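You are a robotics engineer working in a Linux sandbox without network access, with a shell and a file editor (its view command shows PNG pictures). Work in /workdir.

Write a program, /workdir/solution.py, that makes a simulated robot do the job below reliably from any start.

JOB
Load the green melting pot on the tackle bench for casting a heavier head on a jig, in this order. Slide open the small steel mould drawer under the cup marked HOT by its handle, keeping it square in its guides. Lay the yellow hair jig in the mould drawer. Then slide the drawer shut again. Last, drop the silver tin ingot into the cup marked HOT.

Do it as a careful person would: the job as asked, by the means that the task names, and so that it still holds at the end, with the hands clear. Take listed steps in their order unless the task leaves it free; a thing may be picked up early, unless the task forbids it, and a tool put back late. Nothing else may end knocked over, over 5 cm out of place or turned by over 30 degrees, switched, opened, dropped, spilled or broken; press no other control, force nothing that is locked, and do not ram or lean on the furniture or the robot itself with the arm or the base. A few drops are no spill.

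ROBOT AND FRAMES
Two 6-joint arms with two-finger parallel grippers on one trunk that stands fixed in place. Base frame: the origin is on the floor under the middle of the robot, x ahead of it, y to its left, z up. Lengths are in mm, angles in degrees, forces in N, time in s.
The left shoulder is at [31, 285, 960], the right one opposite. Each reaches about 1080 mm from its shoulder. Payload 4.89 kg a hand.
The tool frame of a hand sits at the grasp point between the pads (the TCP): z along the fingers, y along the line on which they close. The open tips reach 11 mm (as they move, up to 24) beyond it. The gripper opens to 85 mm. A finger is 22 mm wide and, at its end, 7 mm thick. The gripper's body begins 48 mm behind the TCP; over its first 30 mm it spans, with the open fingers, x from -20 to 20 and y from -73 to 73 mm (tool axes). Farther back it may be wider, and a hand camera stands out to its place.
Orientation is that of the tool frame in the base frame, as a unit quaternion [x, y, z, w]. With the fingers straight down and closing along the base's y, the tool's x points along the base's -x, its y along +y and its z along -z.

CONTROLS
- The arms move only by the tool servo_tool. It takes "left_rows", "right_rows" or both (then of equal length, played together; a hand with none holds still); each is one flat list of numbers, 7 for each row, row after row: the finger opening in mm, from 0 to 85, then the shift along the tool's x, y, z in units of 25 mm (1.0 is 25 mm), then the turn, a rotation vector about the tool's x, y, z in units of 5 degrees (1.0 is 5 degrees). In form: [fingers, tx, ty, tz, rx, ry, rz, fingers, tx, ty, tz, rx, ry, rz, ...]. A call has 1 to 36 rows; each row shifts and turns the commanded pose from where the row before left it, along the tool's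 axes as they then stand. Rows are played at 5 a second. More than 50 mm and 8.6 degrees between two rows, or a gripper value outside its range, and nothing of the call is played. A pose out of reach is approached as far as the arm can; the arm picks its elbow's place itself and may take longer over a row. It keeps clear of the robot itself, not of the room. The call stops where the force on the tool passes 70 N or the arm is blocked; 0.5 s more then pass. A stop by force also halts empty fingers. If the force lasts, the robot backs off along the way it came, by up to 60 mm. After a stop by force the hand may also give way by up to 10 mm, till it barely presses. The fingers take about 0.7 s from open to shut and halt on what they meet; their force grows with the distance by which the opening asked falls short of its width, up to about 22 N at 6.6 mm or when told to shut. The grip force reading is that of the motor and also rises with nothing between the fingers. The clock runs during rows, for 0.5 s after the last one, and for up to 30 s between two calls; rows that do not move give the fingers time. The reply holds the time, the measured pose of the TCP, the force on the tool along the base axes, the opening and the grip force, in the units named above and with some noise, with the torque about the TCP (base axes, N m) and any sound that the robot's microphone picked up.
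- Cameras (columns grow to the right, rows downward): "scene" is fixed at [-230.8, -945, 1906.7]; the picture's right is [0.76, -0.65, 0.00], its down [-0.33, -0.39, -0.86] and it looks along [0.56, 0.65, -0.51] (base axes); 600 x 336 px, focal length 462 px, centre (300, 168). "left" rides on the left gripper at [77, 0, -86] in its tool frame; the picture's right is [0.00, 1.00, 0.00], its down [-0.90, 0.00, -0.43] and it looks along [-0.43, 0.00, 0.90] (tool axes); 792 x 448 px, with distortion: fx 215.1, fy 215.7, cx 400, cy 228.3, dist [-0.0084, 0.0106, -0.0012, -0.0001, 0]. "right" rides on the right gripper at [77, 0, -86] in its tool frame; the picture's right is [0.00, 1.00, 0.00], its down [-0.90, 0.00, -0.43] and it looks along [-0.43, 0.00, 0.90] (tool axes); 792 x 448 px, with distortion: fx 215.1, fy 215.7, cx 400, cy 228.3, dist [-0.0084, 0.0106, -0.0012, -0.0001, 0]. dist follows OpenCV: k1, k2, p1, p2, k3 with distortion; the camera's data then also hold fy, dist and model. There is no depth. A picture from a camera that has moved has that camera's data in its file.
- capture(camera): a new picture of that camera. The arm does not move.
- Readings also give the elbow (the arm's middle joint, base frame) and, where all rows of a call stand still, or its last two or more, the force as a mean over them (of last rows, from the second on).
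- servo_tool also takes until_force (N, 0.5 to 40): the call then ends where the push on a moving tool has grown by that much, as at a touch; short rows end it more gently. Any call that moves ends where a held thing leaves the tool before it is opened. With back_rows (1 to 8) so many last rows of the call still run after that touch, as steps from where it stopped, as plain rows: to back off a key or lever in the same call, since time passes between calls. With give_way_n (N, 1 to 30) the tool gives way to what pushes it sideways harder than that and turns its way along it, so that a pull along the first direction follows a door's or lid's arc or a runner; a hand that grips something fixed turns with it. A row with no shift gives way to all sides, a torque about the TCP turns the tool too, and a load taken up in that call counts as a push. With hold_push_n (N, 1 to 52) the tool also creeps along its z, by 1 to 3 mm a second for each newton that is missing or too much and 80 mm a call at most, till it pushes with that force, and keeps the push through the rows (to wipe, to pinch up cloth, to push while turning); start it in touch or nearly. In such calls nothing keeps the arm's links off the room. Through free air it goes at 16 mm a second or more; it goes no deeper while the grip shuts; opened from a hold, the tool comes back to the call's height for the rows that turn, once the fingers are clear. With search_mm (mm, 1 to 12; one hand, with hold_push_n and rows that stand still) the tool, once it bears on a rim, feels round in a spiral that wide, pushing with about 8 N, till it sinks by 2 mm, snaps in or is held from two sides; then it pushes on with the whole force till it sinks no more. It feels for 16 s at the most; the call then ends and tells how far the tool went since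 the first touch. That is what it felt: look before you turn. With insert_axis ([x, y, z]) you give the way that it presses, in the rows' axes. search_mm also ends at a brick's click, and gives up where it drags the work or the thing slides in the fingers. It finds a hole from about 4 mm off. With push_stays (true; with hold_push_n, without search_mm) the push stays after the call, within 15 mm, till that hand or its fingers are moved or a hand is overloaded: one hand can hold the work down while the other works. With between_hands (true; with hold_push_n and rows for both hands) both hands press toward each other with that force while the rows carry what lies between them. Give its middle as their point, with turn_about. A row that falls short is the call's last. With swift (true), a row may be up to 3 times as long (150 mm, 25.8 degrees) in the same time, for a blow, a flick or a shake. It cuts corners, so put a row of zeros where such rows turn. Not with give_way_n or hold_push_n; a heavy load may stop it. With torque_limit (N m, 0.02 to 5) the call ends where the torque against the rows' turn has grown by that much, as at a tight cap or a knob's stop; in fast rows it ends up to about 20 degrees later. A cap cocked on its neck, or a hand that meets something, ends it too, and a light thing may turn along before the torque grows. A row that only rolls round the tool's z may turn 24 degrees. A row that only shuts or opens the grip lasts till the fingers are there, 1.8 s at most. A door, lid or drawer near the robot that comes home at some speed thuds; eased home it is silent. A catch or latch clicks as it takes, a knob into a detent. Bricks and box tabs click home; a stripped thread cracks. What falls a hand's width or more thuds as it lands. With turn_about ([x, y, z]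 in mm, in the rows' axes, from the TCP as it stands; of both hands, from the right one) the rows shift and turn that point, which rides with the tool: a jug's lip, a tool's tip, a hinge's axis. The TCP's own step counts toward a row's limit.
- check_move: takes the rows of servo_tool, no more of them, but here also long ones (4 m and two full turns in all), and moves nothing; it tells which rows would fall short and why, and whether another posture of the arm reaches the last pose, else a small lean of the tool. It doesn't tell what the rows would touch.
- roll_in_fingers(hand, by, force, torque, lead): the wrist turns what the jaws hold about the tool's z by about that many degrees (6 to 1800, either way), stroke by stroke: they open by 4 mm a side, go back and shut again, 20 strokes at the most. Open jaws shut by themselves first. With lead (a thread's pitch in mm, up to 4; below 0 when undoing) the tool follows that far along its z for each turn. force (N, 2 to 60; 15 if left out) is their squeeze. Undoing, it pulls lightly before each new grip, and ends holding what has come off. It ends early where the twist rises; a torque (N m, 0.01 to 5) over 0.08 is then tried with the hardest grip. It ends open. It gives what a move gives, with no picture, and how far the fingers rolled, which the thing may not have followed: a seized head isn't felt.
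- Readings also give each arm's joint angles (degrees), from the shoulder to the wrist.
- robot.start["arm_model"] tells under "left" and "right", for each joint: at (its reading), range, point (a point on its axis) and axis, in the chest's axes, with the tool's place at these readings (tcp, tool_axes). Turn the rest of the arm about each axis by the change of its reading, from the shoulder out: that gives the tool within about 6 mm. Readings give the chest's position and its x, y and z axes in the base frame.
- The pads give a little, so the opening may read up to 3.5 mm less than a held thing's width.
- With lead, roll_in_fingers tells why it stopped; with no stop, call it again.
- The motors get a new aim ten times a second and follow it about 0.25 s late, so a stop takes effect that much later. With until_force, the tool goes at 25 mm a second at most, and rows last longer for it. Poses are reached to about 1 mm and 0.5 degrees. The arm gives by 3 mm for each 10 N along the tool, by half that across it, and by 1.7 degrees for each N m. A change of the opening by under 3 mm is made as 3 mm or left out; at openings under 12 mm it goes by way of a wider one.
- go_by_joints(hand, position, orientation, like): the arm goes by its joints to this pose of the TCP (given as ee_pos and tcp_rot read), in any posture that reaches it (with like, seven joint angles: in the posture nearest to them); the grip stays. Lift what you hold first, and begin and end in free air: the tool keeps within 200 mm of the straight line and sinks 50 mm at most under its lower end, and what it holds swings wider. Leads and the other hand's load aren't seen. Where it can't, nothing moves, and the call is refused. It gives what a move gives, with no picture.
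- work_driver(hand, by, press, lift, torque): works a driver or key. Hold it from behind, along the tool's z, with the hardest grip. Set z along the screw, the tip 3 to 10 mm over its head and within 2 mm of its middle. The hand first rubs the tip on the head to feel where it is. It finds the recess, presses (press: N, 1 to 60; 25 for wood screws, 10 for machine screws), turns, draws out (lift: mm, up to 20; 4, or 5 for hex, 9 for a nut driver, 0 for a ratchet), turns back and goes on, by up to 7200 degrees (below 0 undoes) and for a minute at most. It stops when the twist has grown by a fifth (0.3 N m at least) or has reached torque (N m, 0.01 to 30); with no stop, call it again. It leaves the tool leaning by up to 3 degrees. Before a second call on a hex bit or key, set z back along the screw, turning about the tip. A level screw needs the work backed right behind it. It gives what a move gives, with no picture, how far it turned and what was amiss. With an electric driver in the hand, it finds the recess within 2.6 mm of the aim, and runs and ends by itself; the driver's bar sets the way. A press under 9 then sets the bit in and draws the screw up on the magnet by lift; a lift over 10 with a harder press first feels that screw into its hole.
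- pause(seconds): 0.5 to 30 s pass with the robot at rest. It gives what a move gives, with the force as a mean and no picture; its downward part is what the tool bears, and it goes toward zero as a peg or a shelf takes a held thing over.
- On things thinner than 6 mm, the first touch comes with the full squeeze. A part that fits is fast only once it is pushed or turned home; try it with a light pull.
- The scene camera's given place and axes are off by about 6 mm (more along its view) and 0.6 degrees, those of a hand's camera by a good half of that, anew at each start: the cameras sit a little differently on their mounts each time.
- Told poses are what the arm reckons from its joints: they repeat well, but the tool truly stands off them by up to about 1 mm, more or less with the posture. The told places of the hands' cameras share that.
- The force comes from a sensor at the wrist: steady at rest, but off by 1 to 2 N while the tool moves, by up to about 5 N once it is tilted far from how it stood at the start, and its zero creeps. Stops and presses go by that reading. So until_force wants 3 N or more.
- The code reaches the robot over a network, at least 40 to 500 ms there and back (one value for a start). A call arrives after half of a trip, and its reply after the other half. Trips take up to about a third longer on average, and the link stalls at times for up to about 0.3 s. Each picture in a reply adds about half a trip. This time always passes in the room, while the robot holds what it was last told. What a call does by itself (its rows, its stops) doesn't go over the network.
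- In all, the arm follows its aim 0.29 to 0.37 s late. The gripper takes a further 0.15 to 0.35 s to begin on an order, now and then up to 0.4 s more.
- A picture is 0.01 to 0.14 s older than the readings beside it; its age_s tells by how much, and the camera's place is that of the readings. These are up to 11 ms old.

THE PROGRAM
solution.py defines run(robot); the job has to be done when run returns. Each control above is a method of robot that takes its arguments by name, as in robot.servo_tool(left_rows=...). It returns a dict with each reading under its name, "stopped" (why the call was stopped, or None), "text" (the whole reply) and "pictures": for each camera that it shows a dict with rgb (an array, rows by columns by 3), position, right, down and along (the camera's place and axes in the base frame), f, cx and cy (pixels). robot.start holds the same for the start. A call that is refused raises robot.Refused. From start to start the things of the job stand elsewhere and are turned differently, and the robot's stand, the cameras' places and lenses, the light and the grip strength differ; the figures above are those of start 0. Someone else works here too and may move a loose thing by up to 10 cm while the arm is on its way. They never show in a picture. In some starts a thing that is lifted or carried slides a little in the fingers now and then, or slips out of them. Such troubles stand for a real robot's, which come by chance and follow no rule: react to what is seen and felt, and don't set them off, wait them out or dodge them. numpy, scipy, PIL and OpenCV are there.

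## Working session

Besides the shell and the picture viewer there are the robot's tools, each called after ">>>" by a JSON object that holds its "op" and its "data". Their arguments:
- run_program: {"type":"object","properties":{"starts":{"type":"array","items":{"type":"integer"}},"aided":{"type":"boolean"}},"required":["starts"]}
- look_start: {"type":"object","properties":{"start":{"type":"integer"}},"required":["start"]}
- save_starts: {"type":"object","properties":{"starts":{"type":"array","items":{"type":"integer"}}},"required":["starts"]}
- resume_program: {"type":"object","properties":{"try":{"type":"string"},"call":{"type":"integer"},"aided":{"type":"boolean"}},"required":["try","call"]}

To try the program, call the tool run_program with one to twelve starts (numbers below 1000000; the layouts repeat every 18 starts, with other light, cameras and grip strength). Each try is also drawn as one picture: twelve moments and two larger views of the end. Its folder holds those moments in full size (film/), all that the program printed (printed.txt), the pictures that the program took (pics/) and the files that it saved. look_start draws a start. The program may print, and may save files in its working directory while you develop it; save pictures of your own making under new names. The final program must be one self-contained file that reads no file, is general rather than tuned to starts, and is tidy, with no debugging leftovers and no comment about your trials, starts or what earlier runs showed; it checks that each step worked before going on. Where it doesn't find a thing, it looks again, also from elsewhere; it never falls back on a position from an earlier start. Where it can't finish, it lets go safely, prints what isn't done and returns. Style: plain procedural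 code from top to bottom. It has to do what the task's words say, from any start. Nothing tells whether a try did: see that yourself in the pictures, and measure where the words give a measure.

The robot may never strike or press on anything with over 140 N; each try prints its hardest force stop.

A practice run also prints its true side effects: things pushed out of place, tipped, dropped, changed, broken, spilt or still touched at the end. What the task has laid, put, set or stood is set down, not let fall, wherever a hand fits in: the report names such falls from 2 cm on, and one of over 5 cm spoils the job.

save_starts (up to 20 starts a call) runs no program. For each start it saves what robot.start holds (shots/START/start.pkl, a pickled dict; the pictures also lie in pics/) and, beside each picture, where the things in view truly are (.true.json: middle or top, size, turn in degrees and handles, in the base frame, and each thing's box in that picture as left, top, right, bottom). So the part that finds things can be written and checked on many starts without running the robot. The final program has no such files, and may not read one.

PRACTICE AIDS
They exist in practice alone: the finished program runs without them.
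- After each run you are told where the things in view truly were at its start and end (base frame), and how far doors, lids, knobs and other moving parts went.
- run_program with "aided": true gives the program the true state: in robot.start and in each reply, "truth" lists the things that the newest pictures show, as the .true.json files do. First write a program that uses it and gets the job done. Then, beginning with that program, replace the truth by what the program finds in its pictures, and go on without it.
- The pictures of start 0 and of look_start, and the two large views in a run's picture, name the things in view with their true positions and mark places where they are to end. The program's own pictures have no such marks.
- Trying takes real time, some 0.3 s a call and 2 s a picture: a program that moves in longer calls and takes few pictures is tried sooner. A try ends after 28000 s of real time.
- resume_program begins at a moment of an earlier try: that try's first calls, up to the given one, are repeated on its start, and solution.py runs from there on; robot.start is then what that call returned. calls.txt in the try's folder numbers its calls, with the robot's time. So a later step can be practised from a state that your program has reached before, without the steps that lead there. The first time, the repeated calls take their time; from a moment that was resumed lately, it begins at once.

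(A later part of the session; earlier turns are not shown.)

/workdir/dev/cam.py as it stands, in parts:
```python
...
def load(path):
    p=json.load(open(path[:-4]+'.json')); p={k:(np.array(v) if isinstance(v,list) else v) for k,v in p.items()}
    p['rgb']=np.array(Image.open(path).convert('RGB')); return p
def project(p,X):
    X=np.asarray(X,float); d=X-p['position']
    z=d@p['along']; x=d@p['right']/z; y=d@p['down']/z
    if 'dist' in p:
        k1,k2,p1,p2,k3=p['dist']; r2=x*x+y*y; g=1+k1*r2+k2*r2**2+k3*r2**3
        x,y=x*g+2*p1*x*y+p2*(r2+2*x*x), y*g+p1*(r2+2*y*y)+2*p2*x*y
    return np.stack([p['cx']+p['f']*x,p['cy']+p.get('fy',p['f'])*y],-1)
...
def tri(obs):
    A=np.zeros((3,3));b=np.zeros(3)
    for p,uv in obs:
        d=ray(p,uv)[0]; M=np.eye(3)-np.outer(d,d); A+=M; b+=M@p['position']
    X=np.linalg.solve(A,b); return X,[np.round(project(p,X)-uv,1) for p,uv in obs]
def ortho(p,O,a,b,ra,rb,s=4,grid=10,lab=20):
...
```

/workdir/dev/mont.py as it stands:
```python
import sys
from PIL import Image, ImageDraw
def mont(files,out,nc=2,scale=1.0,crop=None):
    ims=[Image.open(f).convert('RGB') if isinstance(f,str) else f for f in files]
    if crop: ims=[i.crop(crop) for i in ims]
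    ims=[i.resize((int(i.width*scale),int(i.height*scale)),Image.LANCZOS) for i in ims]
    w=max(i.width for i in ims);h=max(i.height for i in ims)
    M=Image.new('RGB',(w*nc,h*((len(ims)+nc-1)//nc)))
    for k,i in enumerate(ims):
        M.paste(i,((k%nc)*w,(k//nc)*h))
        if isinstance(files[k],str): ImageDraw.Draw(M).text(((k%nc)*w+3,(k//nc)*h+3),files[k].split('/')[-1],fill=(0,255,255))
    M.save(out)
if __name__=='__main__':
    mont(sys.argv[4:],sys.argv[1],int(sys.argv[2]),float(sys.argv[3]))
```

View /workdir/pics/a.png

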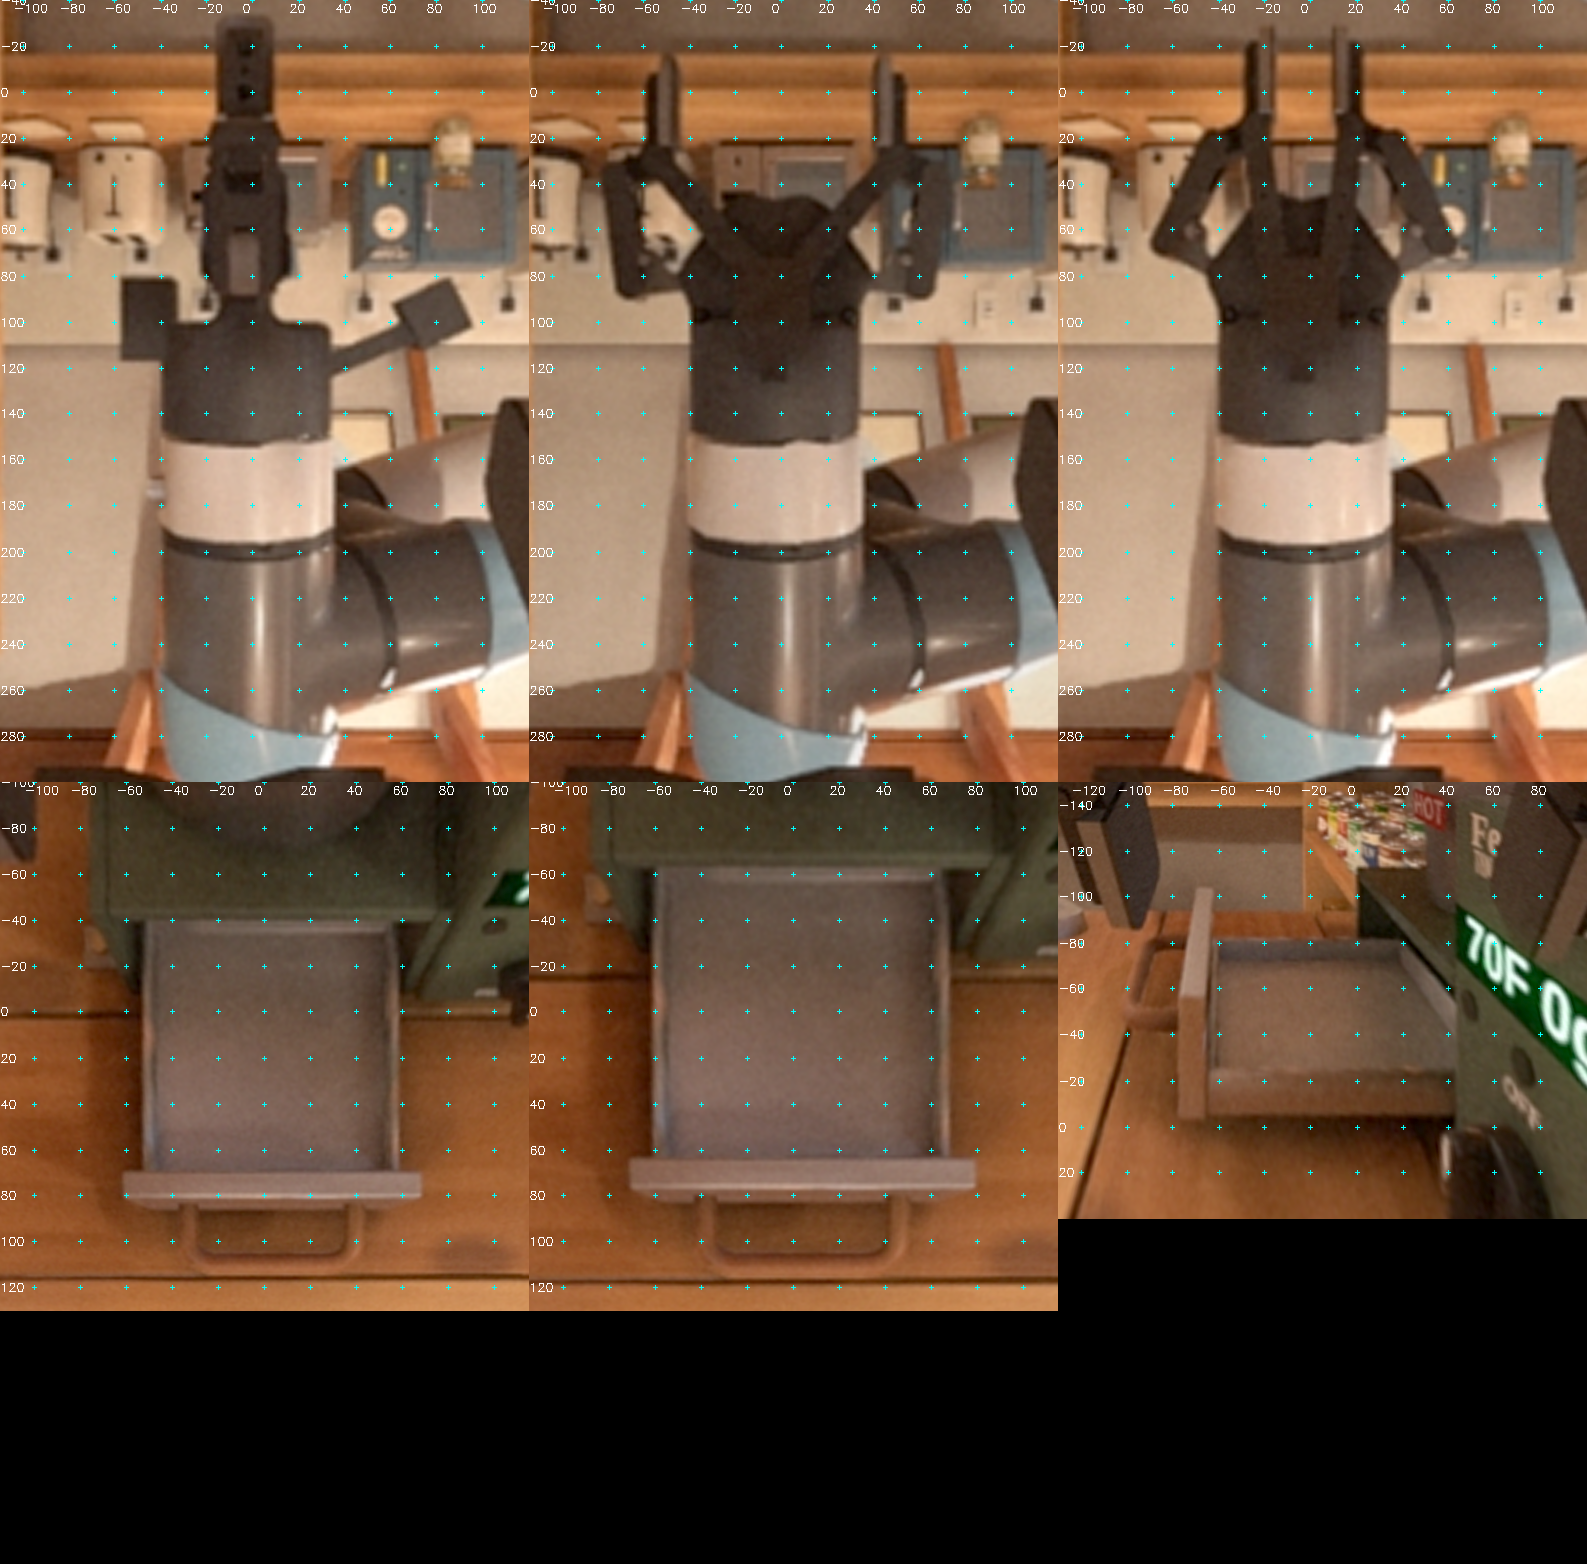

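```bash
cd /workdir/dev; python3 - <<'E'
from cam import *; from mont import mont
P={k:load(f'../runs/006_start7/pics/{k:03d}_right.png') for k in [4,6,10,16,18,21,24,27,45,50,52]}
O=np.array([604,100,860.])
def t(*o): X,e=tri([(P[k],np.array(uv,float)) for k,uv in o]); return np.round(X-O),e
print('shelf board corner',t((16,(533,72)),(18,(447,152)),(4,(228,116))))
print('shelf board2 corner',t((16,(530,250)),(18,(447,245)),(4,(226,237))))
print('cabinet bottom front right',t((16,(388,256)),(18,(329,293)),(4,(45,262))))
print('cabinet bottom front left',t((16,(474,258)),(18,(397,280)),(4,(143,256))))
print('socket',t((16,(399,151)),(18,(321,187))))
print('curing top front left',t((16,(246,5)),(18,(150,60))))
print('window corner',t((16,(384,200)),(18,(305,235))))
Q={k:load(f'../runs/005_start12/pics/{k:03d}_right.png') for k in [3,6,8,10,13,15,17,20,22]}
O2=np.array([504,0,860.])
ims=[ortho(Q[20],O2,[0,-1,0],[-1,0,0],(-300,500),(-450,330),1,lab=50),ortho(Q[15],O2+[0,0,190],[0,-1,0],[-1,0,0],(-300,500),(-450,330),1,lab=50)]
mont([Image.fromarray(i) for i in ims]+[Image.fromarray(P[k]['rgb']) for k in (27,45)],'../pics/a.png',2)
E
```

```text
shelf board corner (array([175., 228., 116.]), [array([ 3.5, -6.5]), array([-1.4,  3. ]), array([-1. , -0.3])])
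shelf board2 corner (array([201., 269., 404.]), [array([  9.2, -13.8]), array([-2.1, 17.4]), array([-2.7, -8.3])])
cabinet bottom front right (array([233., -23., 449.]), [array([0.4, 0.1]), array([17. ,  8.8]), array([-66.6, -14.8])])
cabinet bottom front left (array([311., 186., 471.]), [array([ 0.7, -0.8]), array([1.1, 1.1]), array([-3.4, -0.5])])
socket (array([420.,  -1., 192.]), [array([-0.1,  0.3]), array([ 0.1, -0.3])])
curing top front left (array([ 149., -241.,   81.]), [array([-7.3, 22.5]), array([ 23.8, -20.3])])
window corner (array([437., -44., 326.]), [array([ 0.3, -0.6]), array([-0.3,  0.6])])
```

View /workdir/pics/a.png

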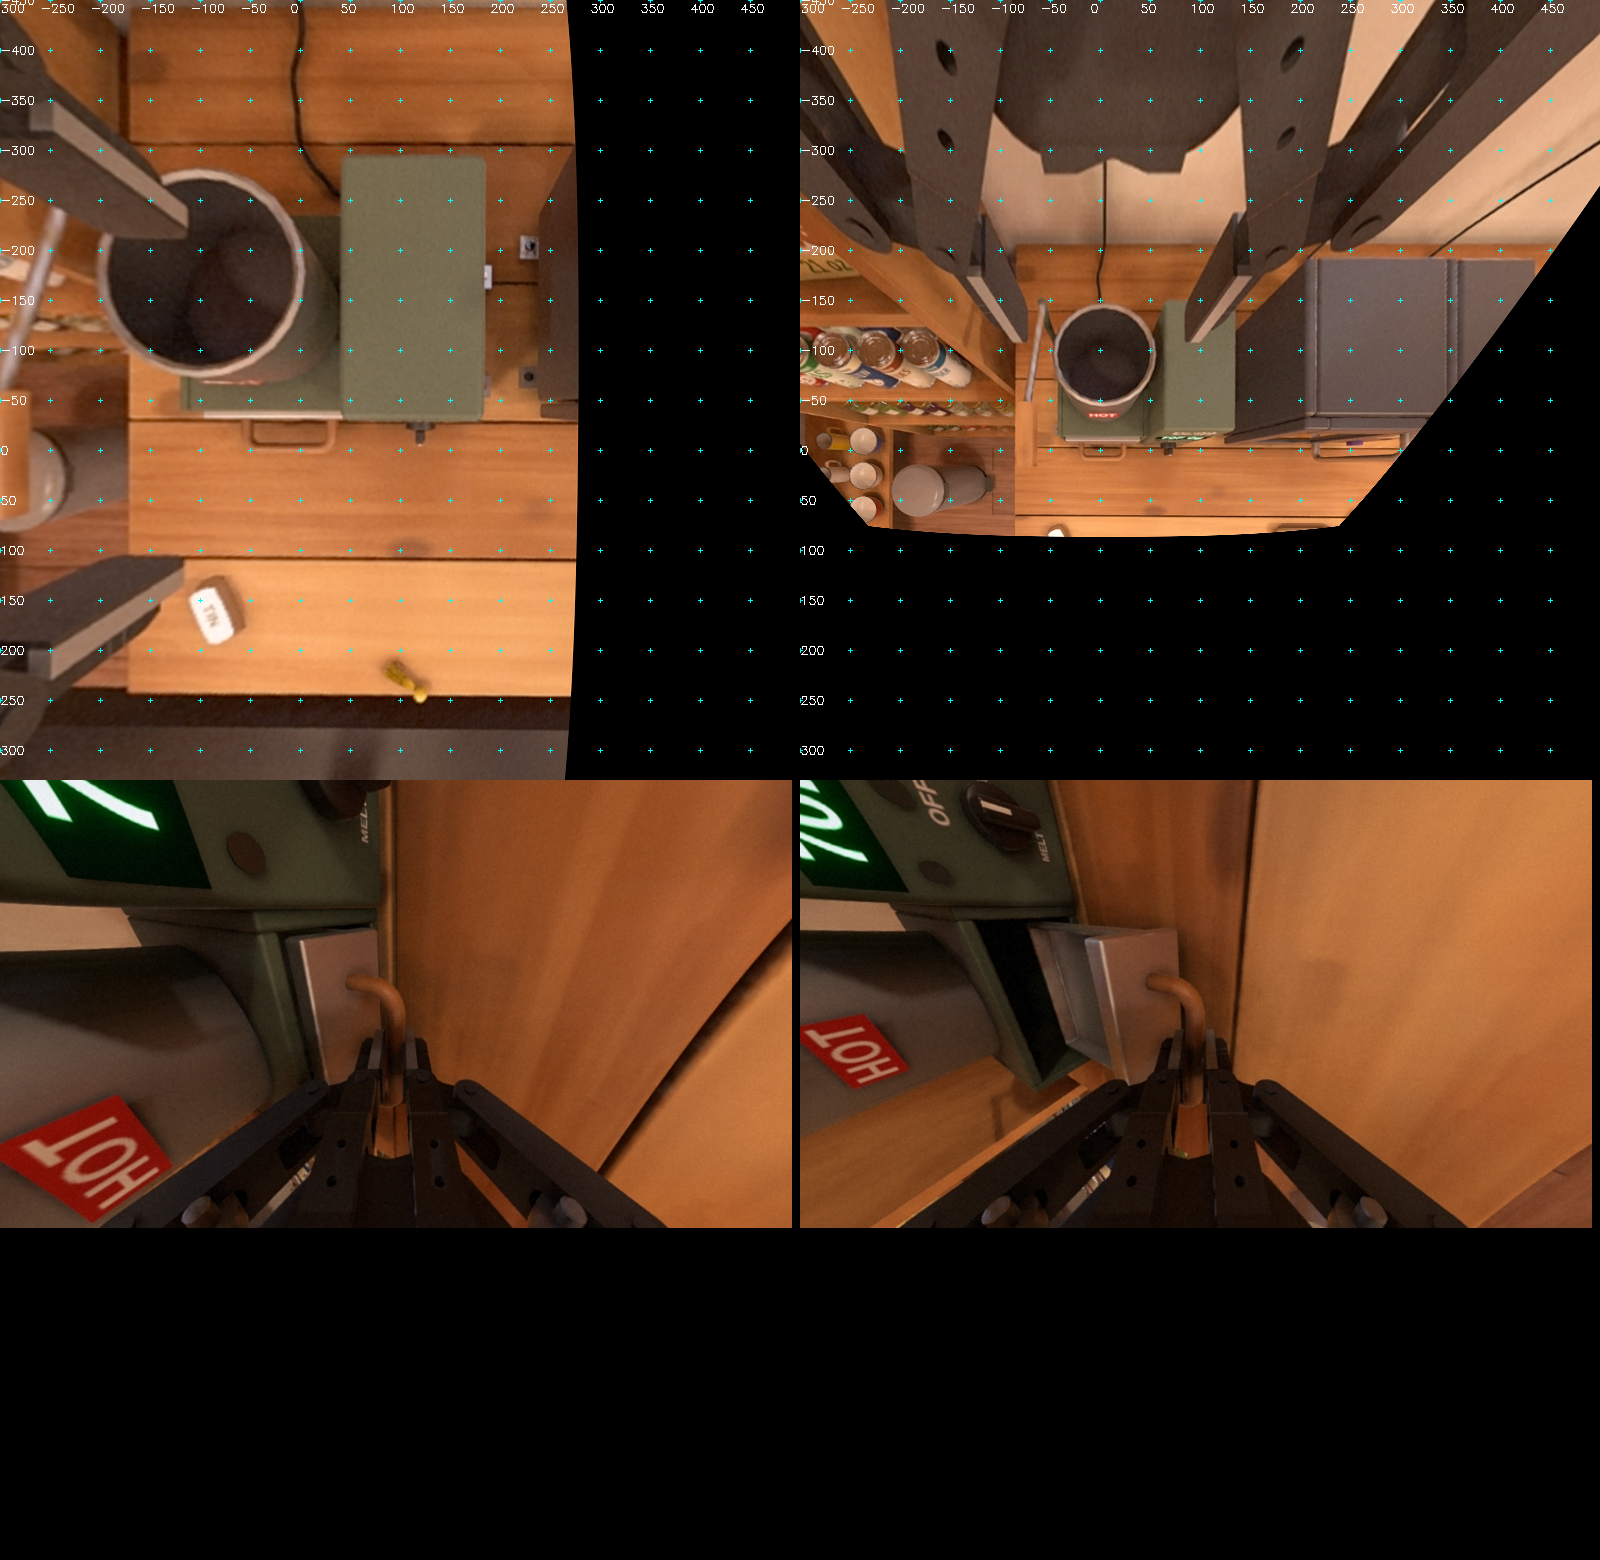

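```bash
cd /workdir/dev; cat > p1_head.py <<'E'
"""Load the melting pot: open the mould drawer, lay the jig in, shut it, drop the ingot in the cup.

The pot is found in the pictures first, and everything is then planned in its frame: the origin lies
on the bench under the middle of the shut drawer's handle, x points into the pot, y to its left and
z up. Lengths are in mm, angles in degrees, forces in N. A pose is a 4 x 4 matrix.
"""
from itertools import product
from types import SimpleNamespace

import cv2
import numpy as np
from scipy.optimize import least_squares, minimize
from scipy.spatial.transform import Rotation

# The pot and what stands round it. A box is (x from, x to, y from, y to, z from, z to).
HOUSING = (35, 195, -75, 75, 0, 74)
CONTROL_BOX = (30, 195, -165, -75, 0, 145)
FIXED_BOXES = [
    HOUSING,
    CONTROL_BOX,
    (3, 30, -135, -105, 25, 55),          # dial
    (45, 65, 75, 93, 0, 4),               # front foot
    (160, 180, 75, 93, 0, 4),             # rear foot
    (25, 275, -500, -200, 0, 198),        # curing box
    (-12, 25, -398, -368, 25, 165),       # its handle
    (0, 445, -1500, -500, 0, 200),        # machines farther along the bench
    (160, 445, 205, 1300, -860, 1300),    # pantry shelf
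    (270, 445, -40, 205, 430, 900),       # wall cabinet
    (400, 600, -1500, 205, 0, 1300),      # wall with its plugs
]
LEVER_RODS = [((164, 66, 74), (164, 70, 170), 7), ((164, 70, 170), (44, 75, 198), 5),
              ((38, 75, 199), (-10, 75, 200), 14)]
BENCH = (-245, 445, -1500, 170)
CUP_CENTRE, CUP_INSIDE, CUP_OUTSIDE, CUP_FLOOR, CUP_RIM = np.array([112.0, 0.0]), 52.0, 57.0, 82.0, 166.0

# The drawer as it stands when shut.
DRAWER_TRAVEL = 109.0
DRAWER_FRONT = (28, 38, -63, 63, 8, 61)
TRAY_WALLS = [(38, 148, 52, 56, 8, 29), (38, 148, -56, -52, 8, 29), (144, 148, -56, 56, 8, 29)]
TRAY_MIDDLE, TRAY_FLOOR = 91.0, 15.0
HANDLE_HEIGHT, HANDLE_WIDTH = 36.0, 10.0
HANDLE_RODS = [((0, -38, 36), (0, 38, 36), 5), ((0, 38, 36), (28, 38, 36), 5),
               ((0, -38, 36), (28, -38, 36), 5)]

# The loose things: length, width, height; where along the length they are gripped; the range of
# the opening that holds them crosswise. The x of a thing runs along it, toward the head of the jig.
THINGS = {
    "jig": SimpleNamespace(size=(52, 18, 14), grip_at=12.0, holds=(6, 20)),
    "ingot": SimpleNamespace(size=(64, 34, 16), grip_at=0.0, holds=(26, 38)),
}

# The robot.
SIDE = {"left": 1, "right": -1}
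UPPER_ARM, FOREARM, WRIST_OFFSET, WRIST_LINK, TOOL_LENGTH = 425.0, 392.2, 134.0, 100.0, 242.0
CAMERA_PLACE, CAMERA_TILT = np.array([77.0, 0.0, -86.0]), 25.5
FINGERS_DOWN = np.diag([-1.0, 1.0, -1.0])
WIDE_OPEN = 85.0


class CannotFinish(Exception):
    """A step cannot be done; the message says why."""


# ---------------------------------------------------------------------------------------------
# Poses
# ---------------------------------------------------------------------------------------------

def turn(axis, degrees):
    return Rotation.from_euler(axis, degrees, degrees=True).as_matrix()


def pose_at(point, axes=np.eye(3)):
    pose = np.eye(4)
    pose[:3, :3], pose[:3, 3] = axes, point
    return pose


def carry(pose, points):
    """The points of a pose's own frame, in the frame that the pose is given in."""
    return np.asarray(points, float) @ np.swapaxes(pose[..., :3, :3], -1, -2) + pose[..., None, :3, 3]


def shifted(pose, shift):
    return pose_at(pose[:3, 3] + shift, pose[:3, :3])


def drawn_back(pose, distance):
    return shifted(pose, -distance * pose[:3, 2])


def tool_axes(twist, lean=0.0, heading=0.0):
    """Fingers down, twisted about the vertical, then leaned so that they point toward the heading."""
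    return turn("z", heading) @ turn("y", -lean) @ turn("z", twist - heading) @ FINGERS_DOWN


def yaw_of(pose):
    return np.degrees(np.arctan2(pose[1, 0], pose[0, 0]))


def apart(first, second):
    """The distance and the angle between two poses."""
    cosine = (np.trace(first[:3, :3].T @ second[:3, :3]) - 1) / 2
    return np.linalg.norm(first[:3, 3] - second[:3, 3]), np.degrees(np.arccos(np.clip(cosine, -1, 1)))


def length(vectors):
    return np.sqrt(np.einsum("...i,...i", vectors, vectors))


E
cat > p2_plan.py <<'E'
# ---------------------------------------------------------------------------------------------
# Reach and clearance. The robot and the loose things are sets of balls, (x, y, z, radius) each.
# ---------------------------------------------------------------------------------------------

def tip_reach(gap):
    """How far the finger tips stand beyond the TCP at this opening."""
    return np.sqrt(57.5 ** 2 - (gap / 2 - 5.7) ** 2) - 33.0


def hand_balls(gap):
    """The balls of a gripper in its tool frame: those of the two pads, and all the others."""
    half, tip = gap / 2, tip_reach(gap)
    joint, corner = np.array([half + 8, tip - 43]), np.array([half + 24, tip - 48])
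    knuckle = np.array([56 + 0.07 * gap, -61 - 0.24 * gap])
    pads, body = [], []
    for side in (-1, 1):
        pads += [(x, side * (half + 3.5), tip - back, 3.5) for x in (-7.5, 0, 7.5) for back in (3.5, 12, 22, 33)]
        pads += [(x, side * (half + 7), tip - back, 5) for x in (-3, 3) for back in (11, 21, 31)]
        for start, end, count, x, radius in [(joint, corner, 3, 6, 8), (corner, knuckle, 5, 4, 8),
                                             (knuckle, (30, -84), 3, 4, 9), (joint, (13, -75), 4, 13.5, 6)]:
            body += [(way * x, side * y, z, radius) for y, z in np.linspace(start, end, count) for way in (-1, 1)]
        body += [(0, side * 14, -68, 21), (0, side * 20, -88, 21), (81, side * 10, -97, 21),
                 (-44, side * 10, -92, 16), (-44, side * 10, -108, 16)]
    body += [(45, 0, -118, 8), (60, 0, -110, 8)]
    body += [(28 * np.cos(a), 28 * np.sin(a), -110, 11) for a in np.arange(8) * np.pi / 4]
    body += [(0, 0, z, 40) for z in range(-130, -280, -20)]
    return np.array(pads), np.array(body)


def thing_balls(name, pose):
    long, wide, high = THINGS[name].size
    radius = high / 2
    grid = product(np.linspace(-1, 1, 5) * (long / 2 - radius), np.linspace(-1, 1, 3) * (wide / 2 - radius), [0])
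    centres = carry(pose, list(grid))
    return np.column_stack([centres, np.full(len(centres), radius + 1)])


def arm_layout(job, hand, poses):
    """For tool poses: whether the arm reaches them with ease, the wrist's roll, and the arm's balls."""
    side = SIDE[hand]
    tool = job.pot @ poses
    along, shoulder = tool[:, :3, 2], np.array([60.0, 420.0 * side, 960.0])
    wrist = tool[:, :3, 3] - TOOL_LENGTH * along
    x, y, _ = (wrist - shoulder).T
    heading = np.arctan2(y, x) + side * np.arcsin(np.minimum(WRIST_OFFSET / np.hypot(x, y), 1))
    ahead = np.stack([np.cos(heading), np.sin(heading), 0 * heading], 1)
    inward = side * np.cross(ahead, (0, 0, 1))
    link = side * np.cross(inward, along)
    link_size = length(link)
    link /= link_size[:, None]
    bend = wrist - WRIST_LINK * link
    forearm_end = bend - WRIST_OFFSET * inward
    out, up = np.sum((forearm_end - shoulder) * ahead, 1), forearm_end[:, 2] - shoulder[2]
    cosine = (out ** 2 + up ** 2 - UPPER_ARM ** 2 - FOREARM ** 2) / (2 * UPPER_ARM * FOREARM)
    flex = np.arccos(np.clip(cosine, -1, 1))
    rise = np.arctan2(out, up) - np.arctan2(FOREARM * np.sin(flex), UPPER_ARM + FOREARM * np.cos(flex))
    elbow = shoulder + UPPER_ARM * (np.sin(rise)[:, None] * ahead + np.cos(rise)[:, None] * (0, 0, 1))
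    tool_x = tool[:, :3, 0]
    roll = np.degrees(np.arctan2(np.sum(np.cross(tool_x, link) * along, 1), -np.sum(link * tool_x, 1)))
    reached = ((flex > np.radians(16)) & (flex < np.radians(142)) & (np.abs(roll) < 165)
               & (link_size > 0.4) & (np.hypot(x, y) > 200))
    links = [(wrist, bend - 20 * link, 4, 50), (bend + 20 * inward, forearm_end - 20 * inward, 5, 50),
             (forearm_end, elbow, 9, 55), (elbow, elbow + 150 * inward, 3, 70)]
    centres = np.concatenate([np.linspace(start, end, count, axis=1) for start, end, count, _ in links], 1)
    radii = np.concatenate([[radius] * count for _, _, count, radius in links])
    return reached, roll, carry(np.linalg.inv(job.pot), centres), radii


def box_distance(points, box):
    low, high = np.array(box[::2], float), np.array(box[1::2], float)
    beyond = np.abs(points - (low + high) / 2) - (high - low) / 2
    return length(np.maximum(beyond, 0)) + np.minimum(beyond.max(-1), 0)


def rod_distance(points, rod):
    start, axis = np.array(rod[0], float), np.subtract(rod[1], rod[0])
    share = np.clip((points - start) @ axis / (axis @ axis), 0, 1)
    return length(points - start - share[..., None] * axis) - rod[2]


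def room_distance(points, travel, handle=True):
    """How far the points are from the pot and the furniture, with the drawer that far open."""
    in_drawer = points + (travel, 0, 0)
    parts = [box_distance(points, box) for box in FIXED_BOXES]
    parts += [rod_distance(points, rod) for rod in LEVER_RODS]
    parts += [box_distance(in_drawer, box) for box in [DRAWER_FRONT] + TRAY_WALLS]
    parts += [rod_distance(in_drawer, rod) for rod in HANDLE_RODS[0 if handle else 1:]]
    off_wall = np.abs(length(points[..., :2] - CUP_CENTRE) - (CUP_INSIDE + CUP_OUTSIDE) / 2)
    parts.append(np.hypot(off_wall, np.maximum(points[..., 2] - CUP_RIM + 2, 0)) - (CUP_OUTSIDE - CUP_INSIDE) / 2)
    return np.min(parts, 0)


def ball_distance(points, balls):
    return np.min([length(points - ball[:3]) - ball[3] for ball in balls], 0)


def clearance(job, hand, poses, gap, load=None, touching=None, travel=None):
    """The least room round the arm, its hand and its load over these poses; -inf if out of reach.

    `touching` names the thing or handle that is meant to lie between the pads. Pads and load may
    come down to the bench.
    """
    poses = np.array(poses)
    reached, roll, arm, arm_radii = arm_layout(job, hand, poses)
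    if not reached.all() or np.any(np.abs(np.diff(roll)) > 90):
        return -np.inf
    low, body = hand_balls(gap)
    if load is not None:
        low = np.vstack([low, thing_balls(load.name, load.in_tool)])
    points = np.concatenate([carry(poses, low[:, :3]), carry(poses, body[:, :3]), arm], 1)
    radii = np.concatenate([low[:, 3], body[:, 3], arm_radii])
    room = room_distance(points, job.travel if travel is None else travel, touching != "handle")
    room = np.minimum(room, points[..., 2] + 10.0 * (np.arange(len(radii)) < len(low)))
    for name, pose in job.things.items():
        if name != touching:
            room = np.minimum(room, ball_distance(points, thing_balls(name, pose)))
    other = other_hand(hand)
    other_pose = tool_pose(job, other)
    _, _, other_arm, other_radii = arm_layout(job, other, other_pose[None])
    other_balls = np.vstack([np.column_stack([other_arm[0], other_radii]),
                             np.column_stack([carry(other_pose, [(0, 0, -70), (0, 0, -170)]), (110, 70)])])
    if job.parked[other]:
        room = np.minimum(room, ball_distance(points, other_balls))
    return float((room - radii).min())


def other_hand(hand):
    return "right" if hand == "left" else "left"


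def tool_pose(job, hand):
    """The pose that a hand was last sent to, in the pot's frame."""
    return np.linalg.inv(job.pot) @ job.aim[hand]


def straight_way(job, hand, start, end, step, step_angle):
    """Evenly spaced poses after start up to end; the wrist rolls the way that its range allows."""
    change = start[:3, :3].T @ end[:3, :3]
    swing = np.cross((0, 0, 1), change[:, 2])
    swing *= np.arctan2(length(swing), change[2, 2]) / max(length(swing), 1e-9)
    twist = yaw_of(Rotation.from_rotvec(swing).as_matrix().T @ change)
    roll = arm_layout(job, hand, np.array([start, end]))[1]
    twist += 360 * round((roll[1] - roll[0] - twist) / 360)
    angle = np.hypot(np.degrees(length(swing)), twist)
    count = int(np.ceil(max(apart(start, end)[0] / step, angle / step_angle, 1)))
    shares = np.arange(1, count + 1)[:, None] / count
    poses = np.tile(np.eye(4), (count, 1, 1))
    poses[:, :3, 3] = start[:3, 3] + shares * (end[:3, 3] - start[:3, 3])
    turns = Rotation.from_rotvec(shares * swing) * Rotation.from_rotvec(shares * (0, 0, twist), degrees=True)
    poses[:, :3, :3] = start[:3, :3] @ turns.as_matrix()
    return list(poses)


def best_option(options, room_of, least, enough, weight):
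    """Of (cost, option) pairs, the one that is cheapest once a want of room is added to its cost."""
    best, best_cost = None, np.inf
    for cost, option in sorted(options, key=lambda pair: pair[0]):
        if cost >= best_cost:
            break
        room = room_of(option)
        cost += weight * max(enough - room, 0)
        if room >= least and cost < best_cost:
            best, best_cost = option, cost
    return best, best_cost


def plan_route(job, hand, goal, gap):
    """The corners of a short way through free air to the goal, or None."""
    start = tool_pose(job, hand)

    def raised(pose, height):
        return shifted(pose, (0, 0, max(height - pose[2, 3], 0)))

    routes = [[goal]]
    for height in (70, 110, 160, 220, 270, 330):
        over_start, over_goal = raised(start, height), raised(goal, height)
        routes += [[over_start, goal], [over_goal, goal], [over_start, over_goal, goal]]
        for x, y in [(-70, 0), (-150, 0), (-70, 160), (-100, -130)]:
            before, after = (pose_at((x, y, height), end[:3, :3]) for end in (start, goal))
            routes += [[before, goal], [after, goal], [before, after, goal], [before, over_goal, goal]]

    def room_of(route):
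        legs = zip([start] + route, route)
        return clearance(job, hand, [p for a, b in legs for p in straight_way(job, hand, a, b, 12, 5)], gap, job.load)

    def cost_of(route):
        return sum(apart(a, b)[0] + 20 for a, b in zip([start] + route, route))

    at_ends = min(max(clearance(job, hand, [end], gap, job.load), 0) for end in (start, goal))
    options = [(cost_of(route), route) for route in routes]
    return best_option(options, room_of, min(at_ends - 3, 6), min(at_ends, 25), 30)[0]


def approach_poses(pose, distance):
    return [drawn_back(pose, back) for back in np.linspace(0, distance, 7)]


def effort(job, hand, pose):
    """A small cost for the turn that a hand needs to get to this pose."""
    roll = arm_layout(job, hand, np.array([tool_pose(job, hand), pose]))[1]
    return 0.01 * abs(roll[1] - roll[0]) + 0.01 * abs(roll[1])


def arm_heading(job, hand, point):
    """The direction from the shoulder to a point, in the pot's frame."""
    shoulder = carry(np.linalg.inv(job.pot), [(60, 420 * SIDE[hand], 960)])[0]
    return np.degrees(np.arctan2(point[1] - shoulder[1], point[0] - shoulder[0]))


def plan_handle(job, hand):
    """The grip on the shut drawer's handle that is clear over the whole travel, and its cost."""
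    options = []
    for lean, twist in product((25, 30, 35, 45, 55), (90, -90)):
        axes = tool_axes(twist, lean)
        pose = drawn_back(pose_at((0, 0, HANDLE_HEIGHT), axes), 11)
        options.append((0.2 * abs(lean - 30) + (twist < 0), pose))

    def room_of(pose):
        return min(clearance(job, hand, approach_poses(shifted(pose, (-travel, 0, 0)), 70), 20,
                             touching="handle", travel=travel) for travel in np.linspace(0, DRAWER_TRAVEL, 5))

    return best_option(options, room_of, 2, 5, 2)


def plan_grip(job, hand, name, lengthwise=False):
    """A grip on a loose thing with room for the hand, and its cost."""
    thing, lies = THINGS[name], job.things[name]
    long, wide, high = thing.size
    across = long if lengthwise else wide
    options = []
    for twist, lean, slide, skew, spare in product((0, 180), (0, 10, -10, 20, -20, 30, -30, 45, -45),
                                                   (0, 5, -5, 10, -10), (0, 10, -10), (18, 10)):
        heading = yaw_of(lies) + skew + 90 * lengthwise
        axes = tool_axes(heading + twist, lean, heading)
        point = carry(lies, [(0, slide, 0) if lengthwise else (thing.grip_at + slide, 0, 0)])[0]
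        low = 2.0 + 11 * abs(np.sin(np.radians(lean)))
        beyond = (low - high / 2) / np.cos(np.radians(lean))
        pose = drawn_back(pose_at(point, axes), tip_reach(across) + beyond)
        cost = 0.15 * abs(lean) + 0.4 * abs(slide) + 0.4 * abs(skew) + 0.4 * (18 - spare)
        options.append((cost + effort(job, hand, pose), SimpleNamespace(pose=pose, gap=across + spare, across=across)))

    def room_of(grip):
        return min(clearance(job, hand, approach_poses(grip.pose, 90), grip.gap, touching=name),
                   clearance(job, hand, approach_poses(grip.pose, 40), across, touching=name))

    return best_option(options, room_of, 1.5, 7, 3)


def plan_lay(job, hand, load, places):
    """The tool pose that lays the load on one of the (cost, point) places, and its cost."""
    options = []
    lean_in_hand = np.degrees(np.arctan2(load.in_tool[0, 2], -load.in_tool[2, 2]))
    for (cost, point), twist, lean in product(places, range(0, 360, 30), (0, 10, 20)):
        axes = tool_axes(twist, lean, arm_heading(job, hand, point)) @ turn("y", lean_in_hand)
        pose = pose_at(point - axes @ load.in_tool[:3, 3], axes)
        lowest = min(np.min(carry(pose, balls[:, :3])[:, 2] - balls[:, 3] + spare) for balls, spare in
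                     [(thing_balls(load.name, load.in_tool), 1), (hand_balls(load.width)[0], 0)])
        pose = shifted(pose, (0, 0, point[2] - lowest))
        options.append((cost + 0.5 * lean + effort(job, hand, pose), pose))

    def room_of(pose):
        return clearance(job, hand, approach_poses(pose, 70), min(load.width + 16, WIDE_OPEN), load)

    return best_option(options, room_of, 3, 10, 2)


def tray_places(travel):
    return [(0.2 * np.hypot(x, y), np.array([TRAY_MIDDLE - travel + x, y, TRAY_FLOOR]))
            for x, y in product((0, -10, -20), (0, -10, 10))]


def plan_drop(job, hand, load):
    """The tool pose that holds the load as deep in the cup as the hand can go, and its cost."""
    heading = arm_heading(job, hand, CUP_CENTRE)
    leans = [(0, 0)] + list(product((10, 20, 30, 40, 50), (heading, heading + 25, heading - 25)))
    options = []
    for (lean, toward), twist, depth in product(leans, range(0, 360, 15), (30, 24, 18, 12, 6, 0, -8, -16)):
        axes = tool_axes(twist, lean, toward)
        pose = pose_at((*CUP_CENTRE, CUP_RIM - depth) - axes @ load.in_tool[:3, 3], axes)
        options.append((0.5 * (30 - depth) + 0.15 * lean, pose))
    reached = arm_layout(job, hand, np.array([pose for _, pose in options]))[0]
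    options = [(cost + effort(job, hand, pose), pose) for (cost, pose), ok in zip(options, reached) if ok]

    def room_of(pose):
        return clearance(job, hand, approach_poses(pose, 70), load.width + 10, load)

    return best_option(options, room_of, 3, 7, 4)


def usual_load(name):
    """A thing as it lies between the pads after a plain grip from above."""
    thing = THINGS[name]
    _, wide, high = thing.size
    in_tool = pose_at((thing.grip_at, 0, tip_reach(wide) + 2 - high / 2), FINGERS_DOWN)
    return SimpleNamespace(name=name, in_tool=in_tool, width=wide)


E
cat > off1.py <<'E'
import pickle,json,time,sys
exec(open('p1_head.py').read()+open('p2_plan.py').read())
def truth(s):
    th={}
    for c in ['scene','left','right']:
        for t in json.load(open(f'../shots/{s}/pics/000_{c}.true.json'))['things']: th.setdefault(t['name'],t)
    return th
def mkjob(s):
    th=truth(s); sl=th['sinker mould slide']
    pot=pose_at((*sl['handles'][0][:2],860),turn('z',th['melting pot']['yaw']-90))
    job=SimpleNamespace(pot=pot,travel=0,load=None,parked={'left':True,'right':True})
    job.aim={h:pose_at((300,430*SIDE[h],1300),FINGERS_DOWN) for h in SIDE}
    job.things={n:np.linalg.inv(pot)@pose_at(th[k]['centre'],turn('z',th[k]['yaw'])) for n,k in [('jig','hair jig'),('ingot','tin ingot')]}
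    return job
def desc(job,p):
    if p is None: return 'NONE'
    if not isinstance(p,np.ndarray): p=p.pose
    return f"{np.round(p[:3,3]).astype(int)} lean {np.degrees(np.arccos(-p[2,2])):.0f} yaw {yaw_of(p@pose_at((0,0,0),FINGERS_DOWN)):.0f}"
if __name__=='__main__':
  for s in range(18):
    job=mkjob(s); t=time.time()
    print('==',s,{n:(np.round(p[:2,3]).astype(int).tolist(),round(yaw_of(p))) for n,p in job.things.items()})
    for h in SIDE:
        th=job.things; job.things={}
        o=[]
        p,c=plan_handle(job,h); o.append(f'handle {c:.0f}')
        job.travel=109; p,c=plan_lay(job,h,usual_load('jig'),tray_places(109)); o.append(f'lay {c:.0f}'); job.travel=0
        p,c=plan_drop(job,h,usual_load('ingot')); o.append(f'drop {c:.0f} '+desc(job,p))
        job.things=th
        for n in THINGS:
            p,c=plan_grip(job,h,n); o.append(f'{n} {c:.0f}')
            if c>8:
                o.append(desc(job,p)); p,c=plan_grip(job,h,n,True); o.append(f'L {c:.0f} '+desc(job,p))
        print('  ',h,' | '.join(o), f'{time.time()-t:.0f}s')
E
python3 off1.py
```

```text
== 0 {'jig': ([-127, 49], -35), 'ingot': ([-156, -92], -115)}
   left handle 0 | lay 2 | drop 12 [107   3 164] lean 20 yaw 134 | jig 0 | ingot 1 2s
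   right handle 0 | lay 3 | drop 9 [107  -3 164] lean 20 yaw 30 | jig 2 | ingot 1 4s
== 1 {'jig': ([-171, -81], -23), 'ingot': ([87, 104], 159)}
   left handle 2 | lay 3 | drop 25 [104   8 187] lean 40 yaw -98 | jig 2 | ingot inf | NONE | L inf NONE 13s
   right handle 0 | lay 3 | drop 5 [109   1 159] lean 10 yaw 0 | jig 0 | ingot inf | NONE | L inf NONE 18s
== 2 {'jig': ([-152, -36], 72), 'ingot': ([-158, 150], 130)}
   left handle 0 | lay 2 | drop 1 [112   0 153] lean 0 yaw -30 | jig 1 | ingot 1 1s
   right handle 0 | lay 3 | drop 1 [112   0 153] lean 0 yaw 60 | jig 0 | ingot 1 2s
== 3 {'jig': ([-139, 156], 39), 'ingot': ([-93, -103], -149)}
   left handle 0 | lay 2 | drop 5 [109   1 159] lean 10 yaw -30 | jig 1 | ingot 2 1s
   right handle 0 | lay 3 | drop 8 [107  -3 158] lean 20 yaw 30 | jig 0 | ingot 0 3s
== 4 {'jig': ([-31, -122], -104), 'ingot': ([-193, 143], -7)}
   left handle 0 | lay 2 | drop 1 [112   0 153] lean 0 yaw -30 | jig 8 | ingot 1 1s
   right handle 0 | lay 3 | drop 1 [112   0 153] lean 0 yaw 30 | jig 8 | ingot 2 3s
== 5 {'jig': ([-11, -182], 146), 'ingot': ([-222, -160], 12)}
   left handle 0 | lay 2 | drop 1 [112   0 153] lean 0 yaw -30 | jig 5 | ingot 1 1s
   right handle 0 | lay 3 | drop 9 [109  -5 158] lean 20 yaw 60 | jig 6 | ingot 1 3s
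== 6 {'jig': ([-63, -82], 15), 'ingot': ([-139, 103], -138)}
   left handle 0 | lay 2 | drop 10 [106   1 164] lean 20 yaw -16 | jig 1 | ingot 2 2s
   right handle 0 | lay 3 | drop 5 [109  -1 159] lean 10 yaw 30 | jig 0 | ingot 0 3s
== 7 {'jig': ([-107, -221], 177), 'ingot': ([-208, 147], 135)}
   left handle 0 | lay 2 | drop 1 [112   0 153] lean 0 yaw -30 | jig 1 | ingot 0 1s
   right handle 0 | lay 3 | drop 5 [110  -2 159] lean 10 yaw 30 | jig 1 | ingot 1 3s
== 8 {'jig': ([-194, -67], -160), 'ingot': ([-58, -181], -30)}
   left handle 0 | lay 2 | drop 1 [112   0 153] lean 0 yaw -30 | jig 1 | ingot 0 1s
   right handle 0 | lay 3 | drop 5 [110  -2 159] lean 10 yaw 30 | jig 1 | ingot 1 2s
== 9 {'jig': ([-141, -3], 56), 'ingot': ([-73, -155], 136)}
   left handle 0 | lay 2 | drop 1 [112   0 153] lean 0 yaw -30 | jig 2 | ingot 0 1s
   right handle 0 | lay 3 | drop 5 [109  -2 159] lean 10 yaw 30 | jig 0 | ingot 2 2s
== 10 {'jig': ([2, 80], -38), 'ingot': ([-226, 113], 8)}
   left handle 0 | lay 2 | drop 1 [112   0 153] lean 0 yaw -30 | jig 6 | ingot 1 1s
   right handle 0 | lay 3 | drop 5 [110  -2 159] lean 10 yaw 30 | jig 8 | ingot 1 3s
== 11 {'jig': ([-151, -270], -86), 'ingot': ([-150, -117], -54)}
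   left handle 0 | lay 2 | drop 1 [112   0 153] lean 0 yaw -30 | jig 0 | ingot 0 1s
   right handle 0 | lay 3 | drop 5 [110  -2 159] lean 10 yaw 30 | jig 1 | ingot 2 2s
== 12 {'jig': ([-234, -105], -125), 'ingot': ([-166, 84], -156)}
   left handle 0 | lay 2 | drop 1 [112   0 153] lean 0 yaw -30 | jig 1 | ingot 1 1s
   right handle 0 | lay 3 | drop 1 [112   0 153] lean 0 yaw 30 | jig 0 | ingot 1 2s
== 13 {'jig': ([-181, -119], 65), 'ingot': ([-5, 53], 127)}
   left handle 0 | lay 2 | drop 1 [112   0 153] lean 0 yaw -30 | jig 1 | ingot 7 1s
   right handle 0 | lay 3 | drop 5 [110  -2 159] lean 10 yaw 30 | jig 0 | ingot 9 | [-15  66  28] lean 30 yaw -53 | L inf NONE 5s
== 14 {'jig': ([-45, -53], 2), 'ingot': ([-111, -130], -13)}
   left handle 0 | lay 2 | drop 1 [112   0 153] lean 0 yaw -30 | jig 1 | ingot 1 1s
   right handle 0 | lay 3 | drop 5 [110  -2 159] lean 10 yaw 30 | jig 1 | ingot 1 2s
== 15 {'jig': ([-188, -173], 12), 'ingot': ([-180, 104], -22)}
   left handle 0 | lay 8 | drop 24 [101  -1 179] lean 40 yaw -2 | jig 1 | ingot 0 3s
   right handle 0 | lay 10 | drop inf NONE | jig 0 | ingot 5 4s
== 16 {'jig': ([-62, -113], -36), 'ingot': ([-9, 66], -168)}
   left handle 0 | lay 2 | drop 5 [109   1 159] lean 10 yaw -30 | jig 0 | ingot 9 | [-30  62  28] lean 30 yaw 12 | L 11 [-13  79  23] lean 30 yaw -68 3s
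   right handle 0 | lay 3 | drop 8 [107  -3 158] lean 20 yaw 30 | jig 1 | ingot 9 | [-30  62  28] lean 30 yaw 12 | L inf NONE 8s
== 17 {'jig': ([-94, 62], 56), 'ingot': ([-184, -67], 70)}
   left handle 0 | lay 2 | drop 12 [107   3 164] lean 20 yaw 134 | jig 2 | ingot 1 2s
   right handle 0 | lay 3 | drop 9 [107  -3 164] lean 20 yaw 30 | jig 0 | ingot 1 4s
```

```bash
cd /workdir/dev; cat > col.py <<'E'
from off1 import *
from cam import project, ray
from mont import mont
from PIL import Image
ims=[]
for s in range(36):
    d=pickle.load(open(f'../shots/{s}/start.pkl','rb')); job=mkjob(s%18)
    for c in ['scene','left','right']:
        p=d['pictures'][c]
        uv=project(p,carry(job.pot,[(60,-45,90)]))[0]
        M=np.array([[1,0,-uv[0]+65],[0,1,-uv[1]+55]])
        ims.append(Image.fromarray(cv2.warpAffine(p['rgb'],M,(130,110))))
mont(ims,'../pics/a.png',12)
E
python3 col.py
```

```text
(no output)
```

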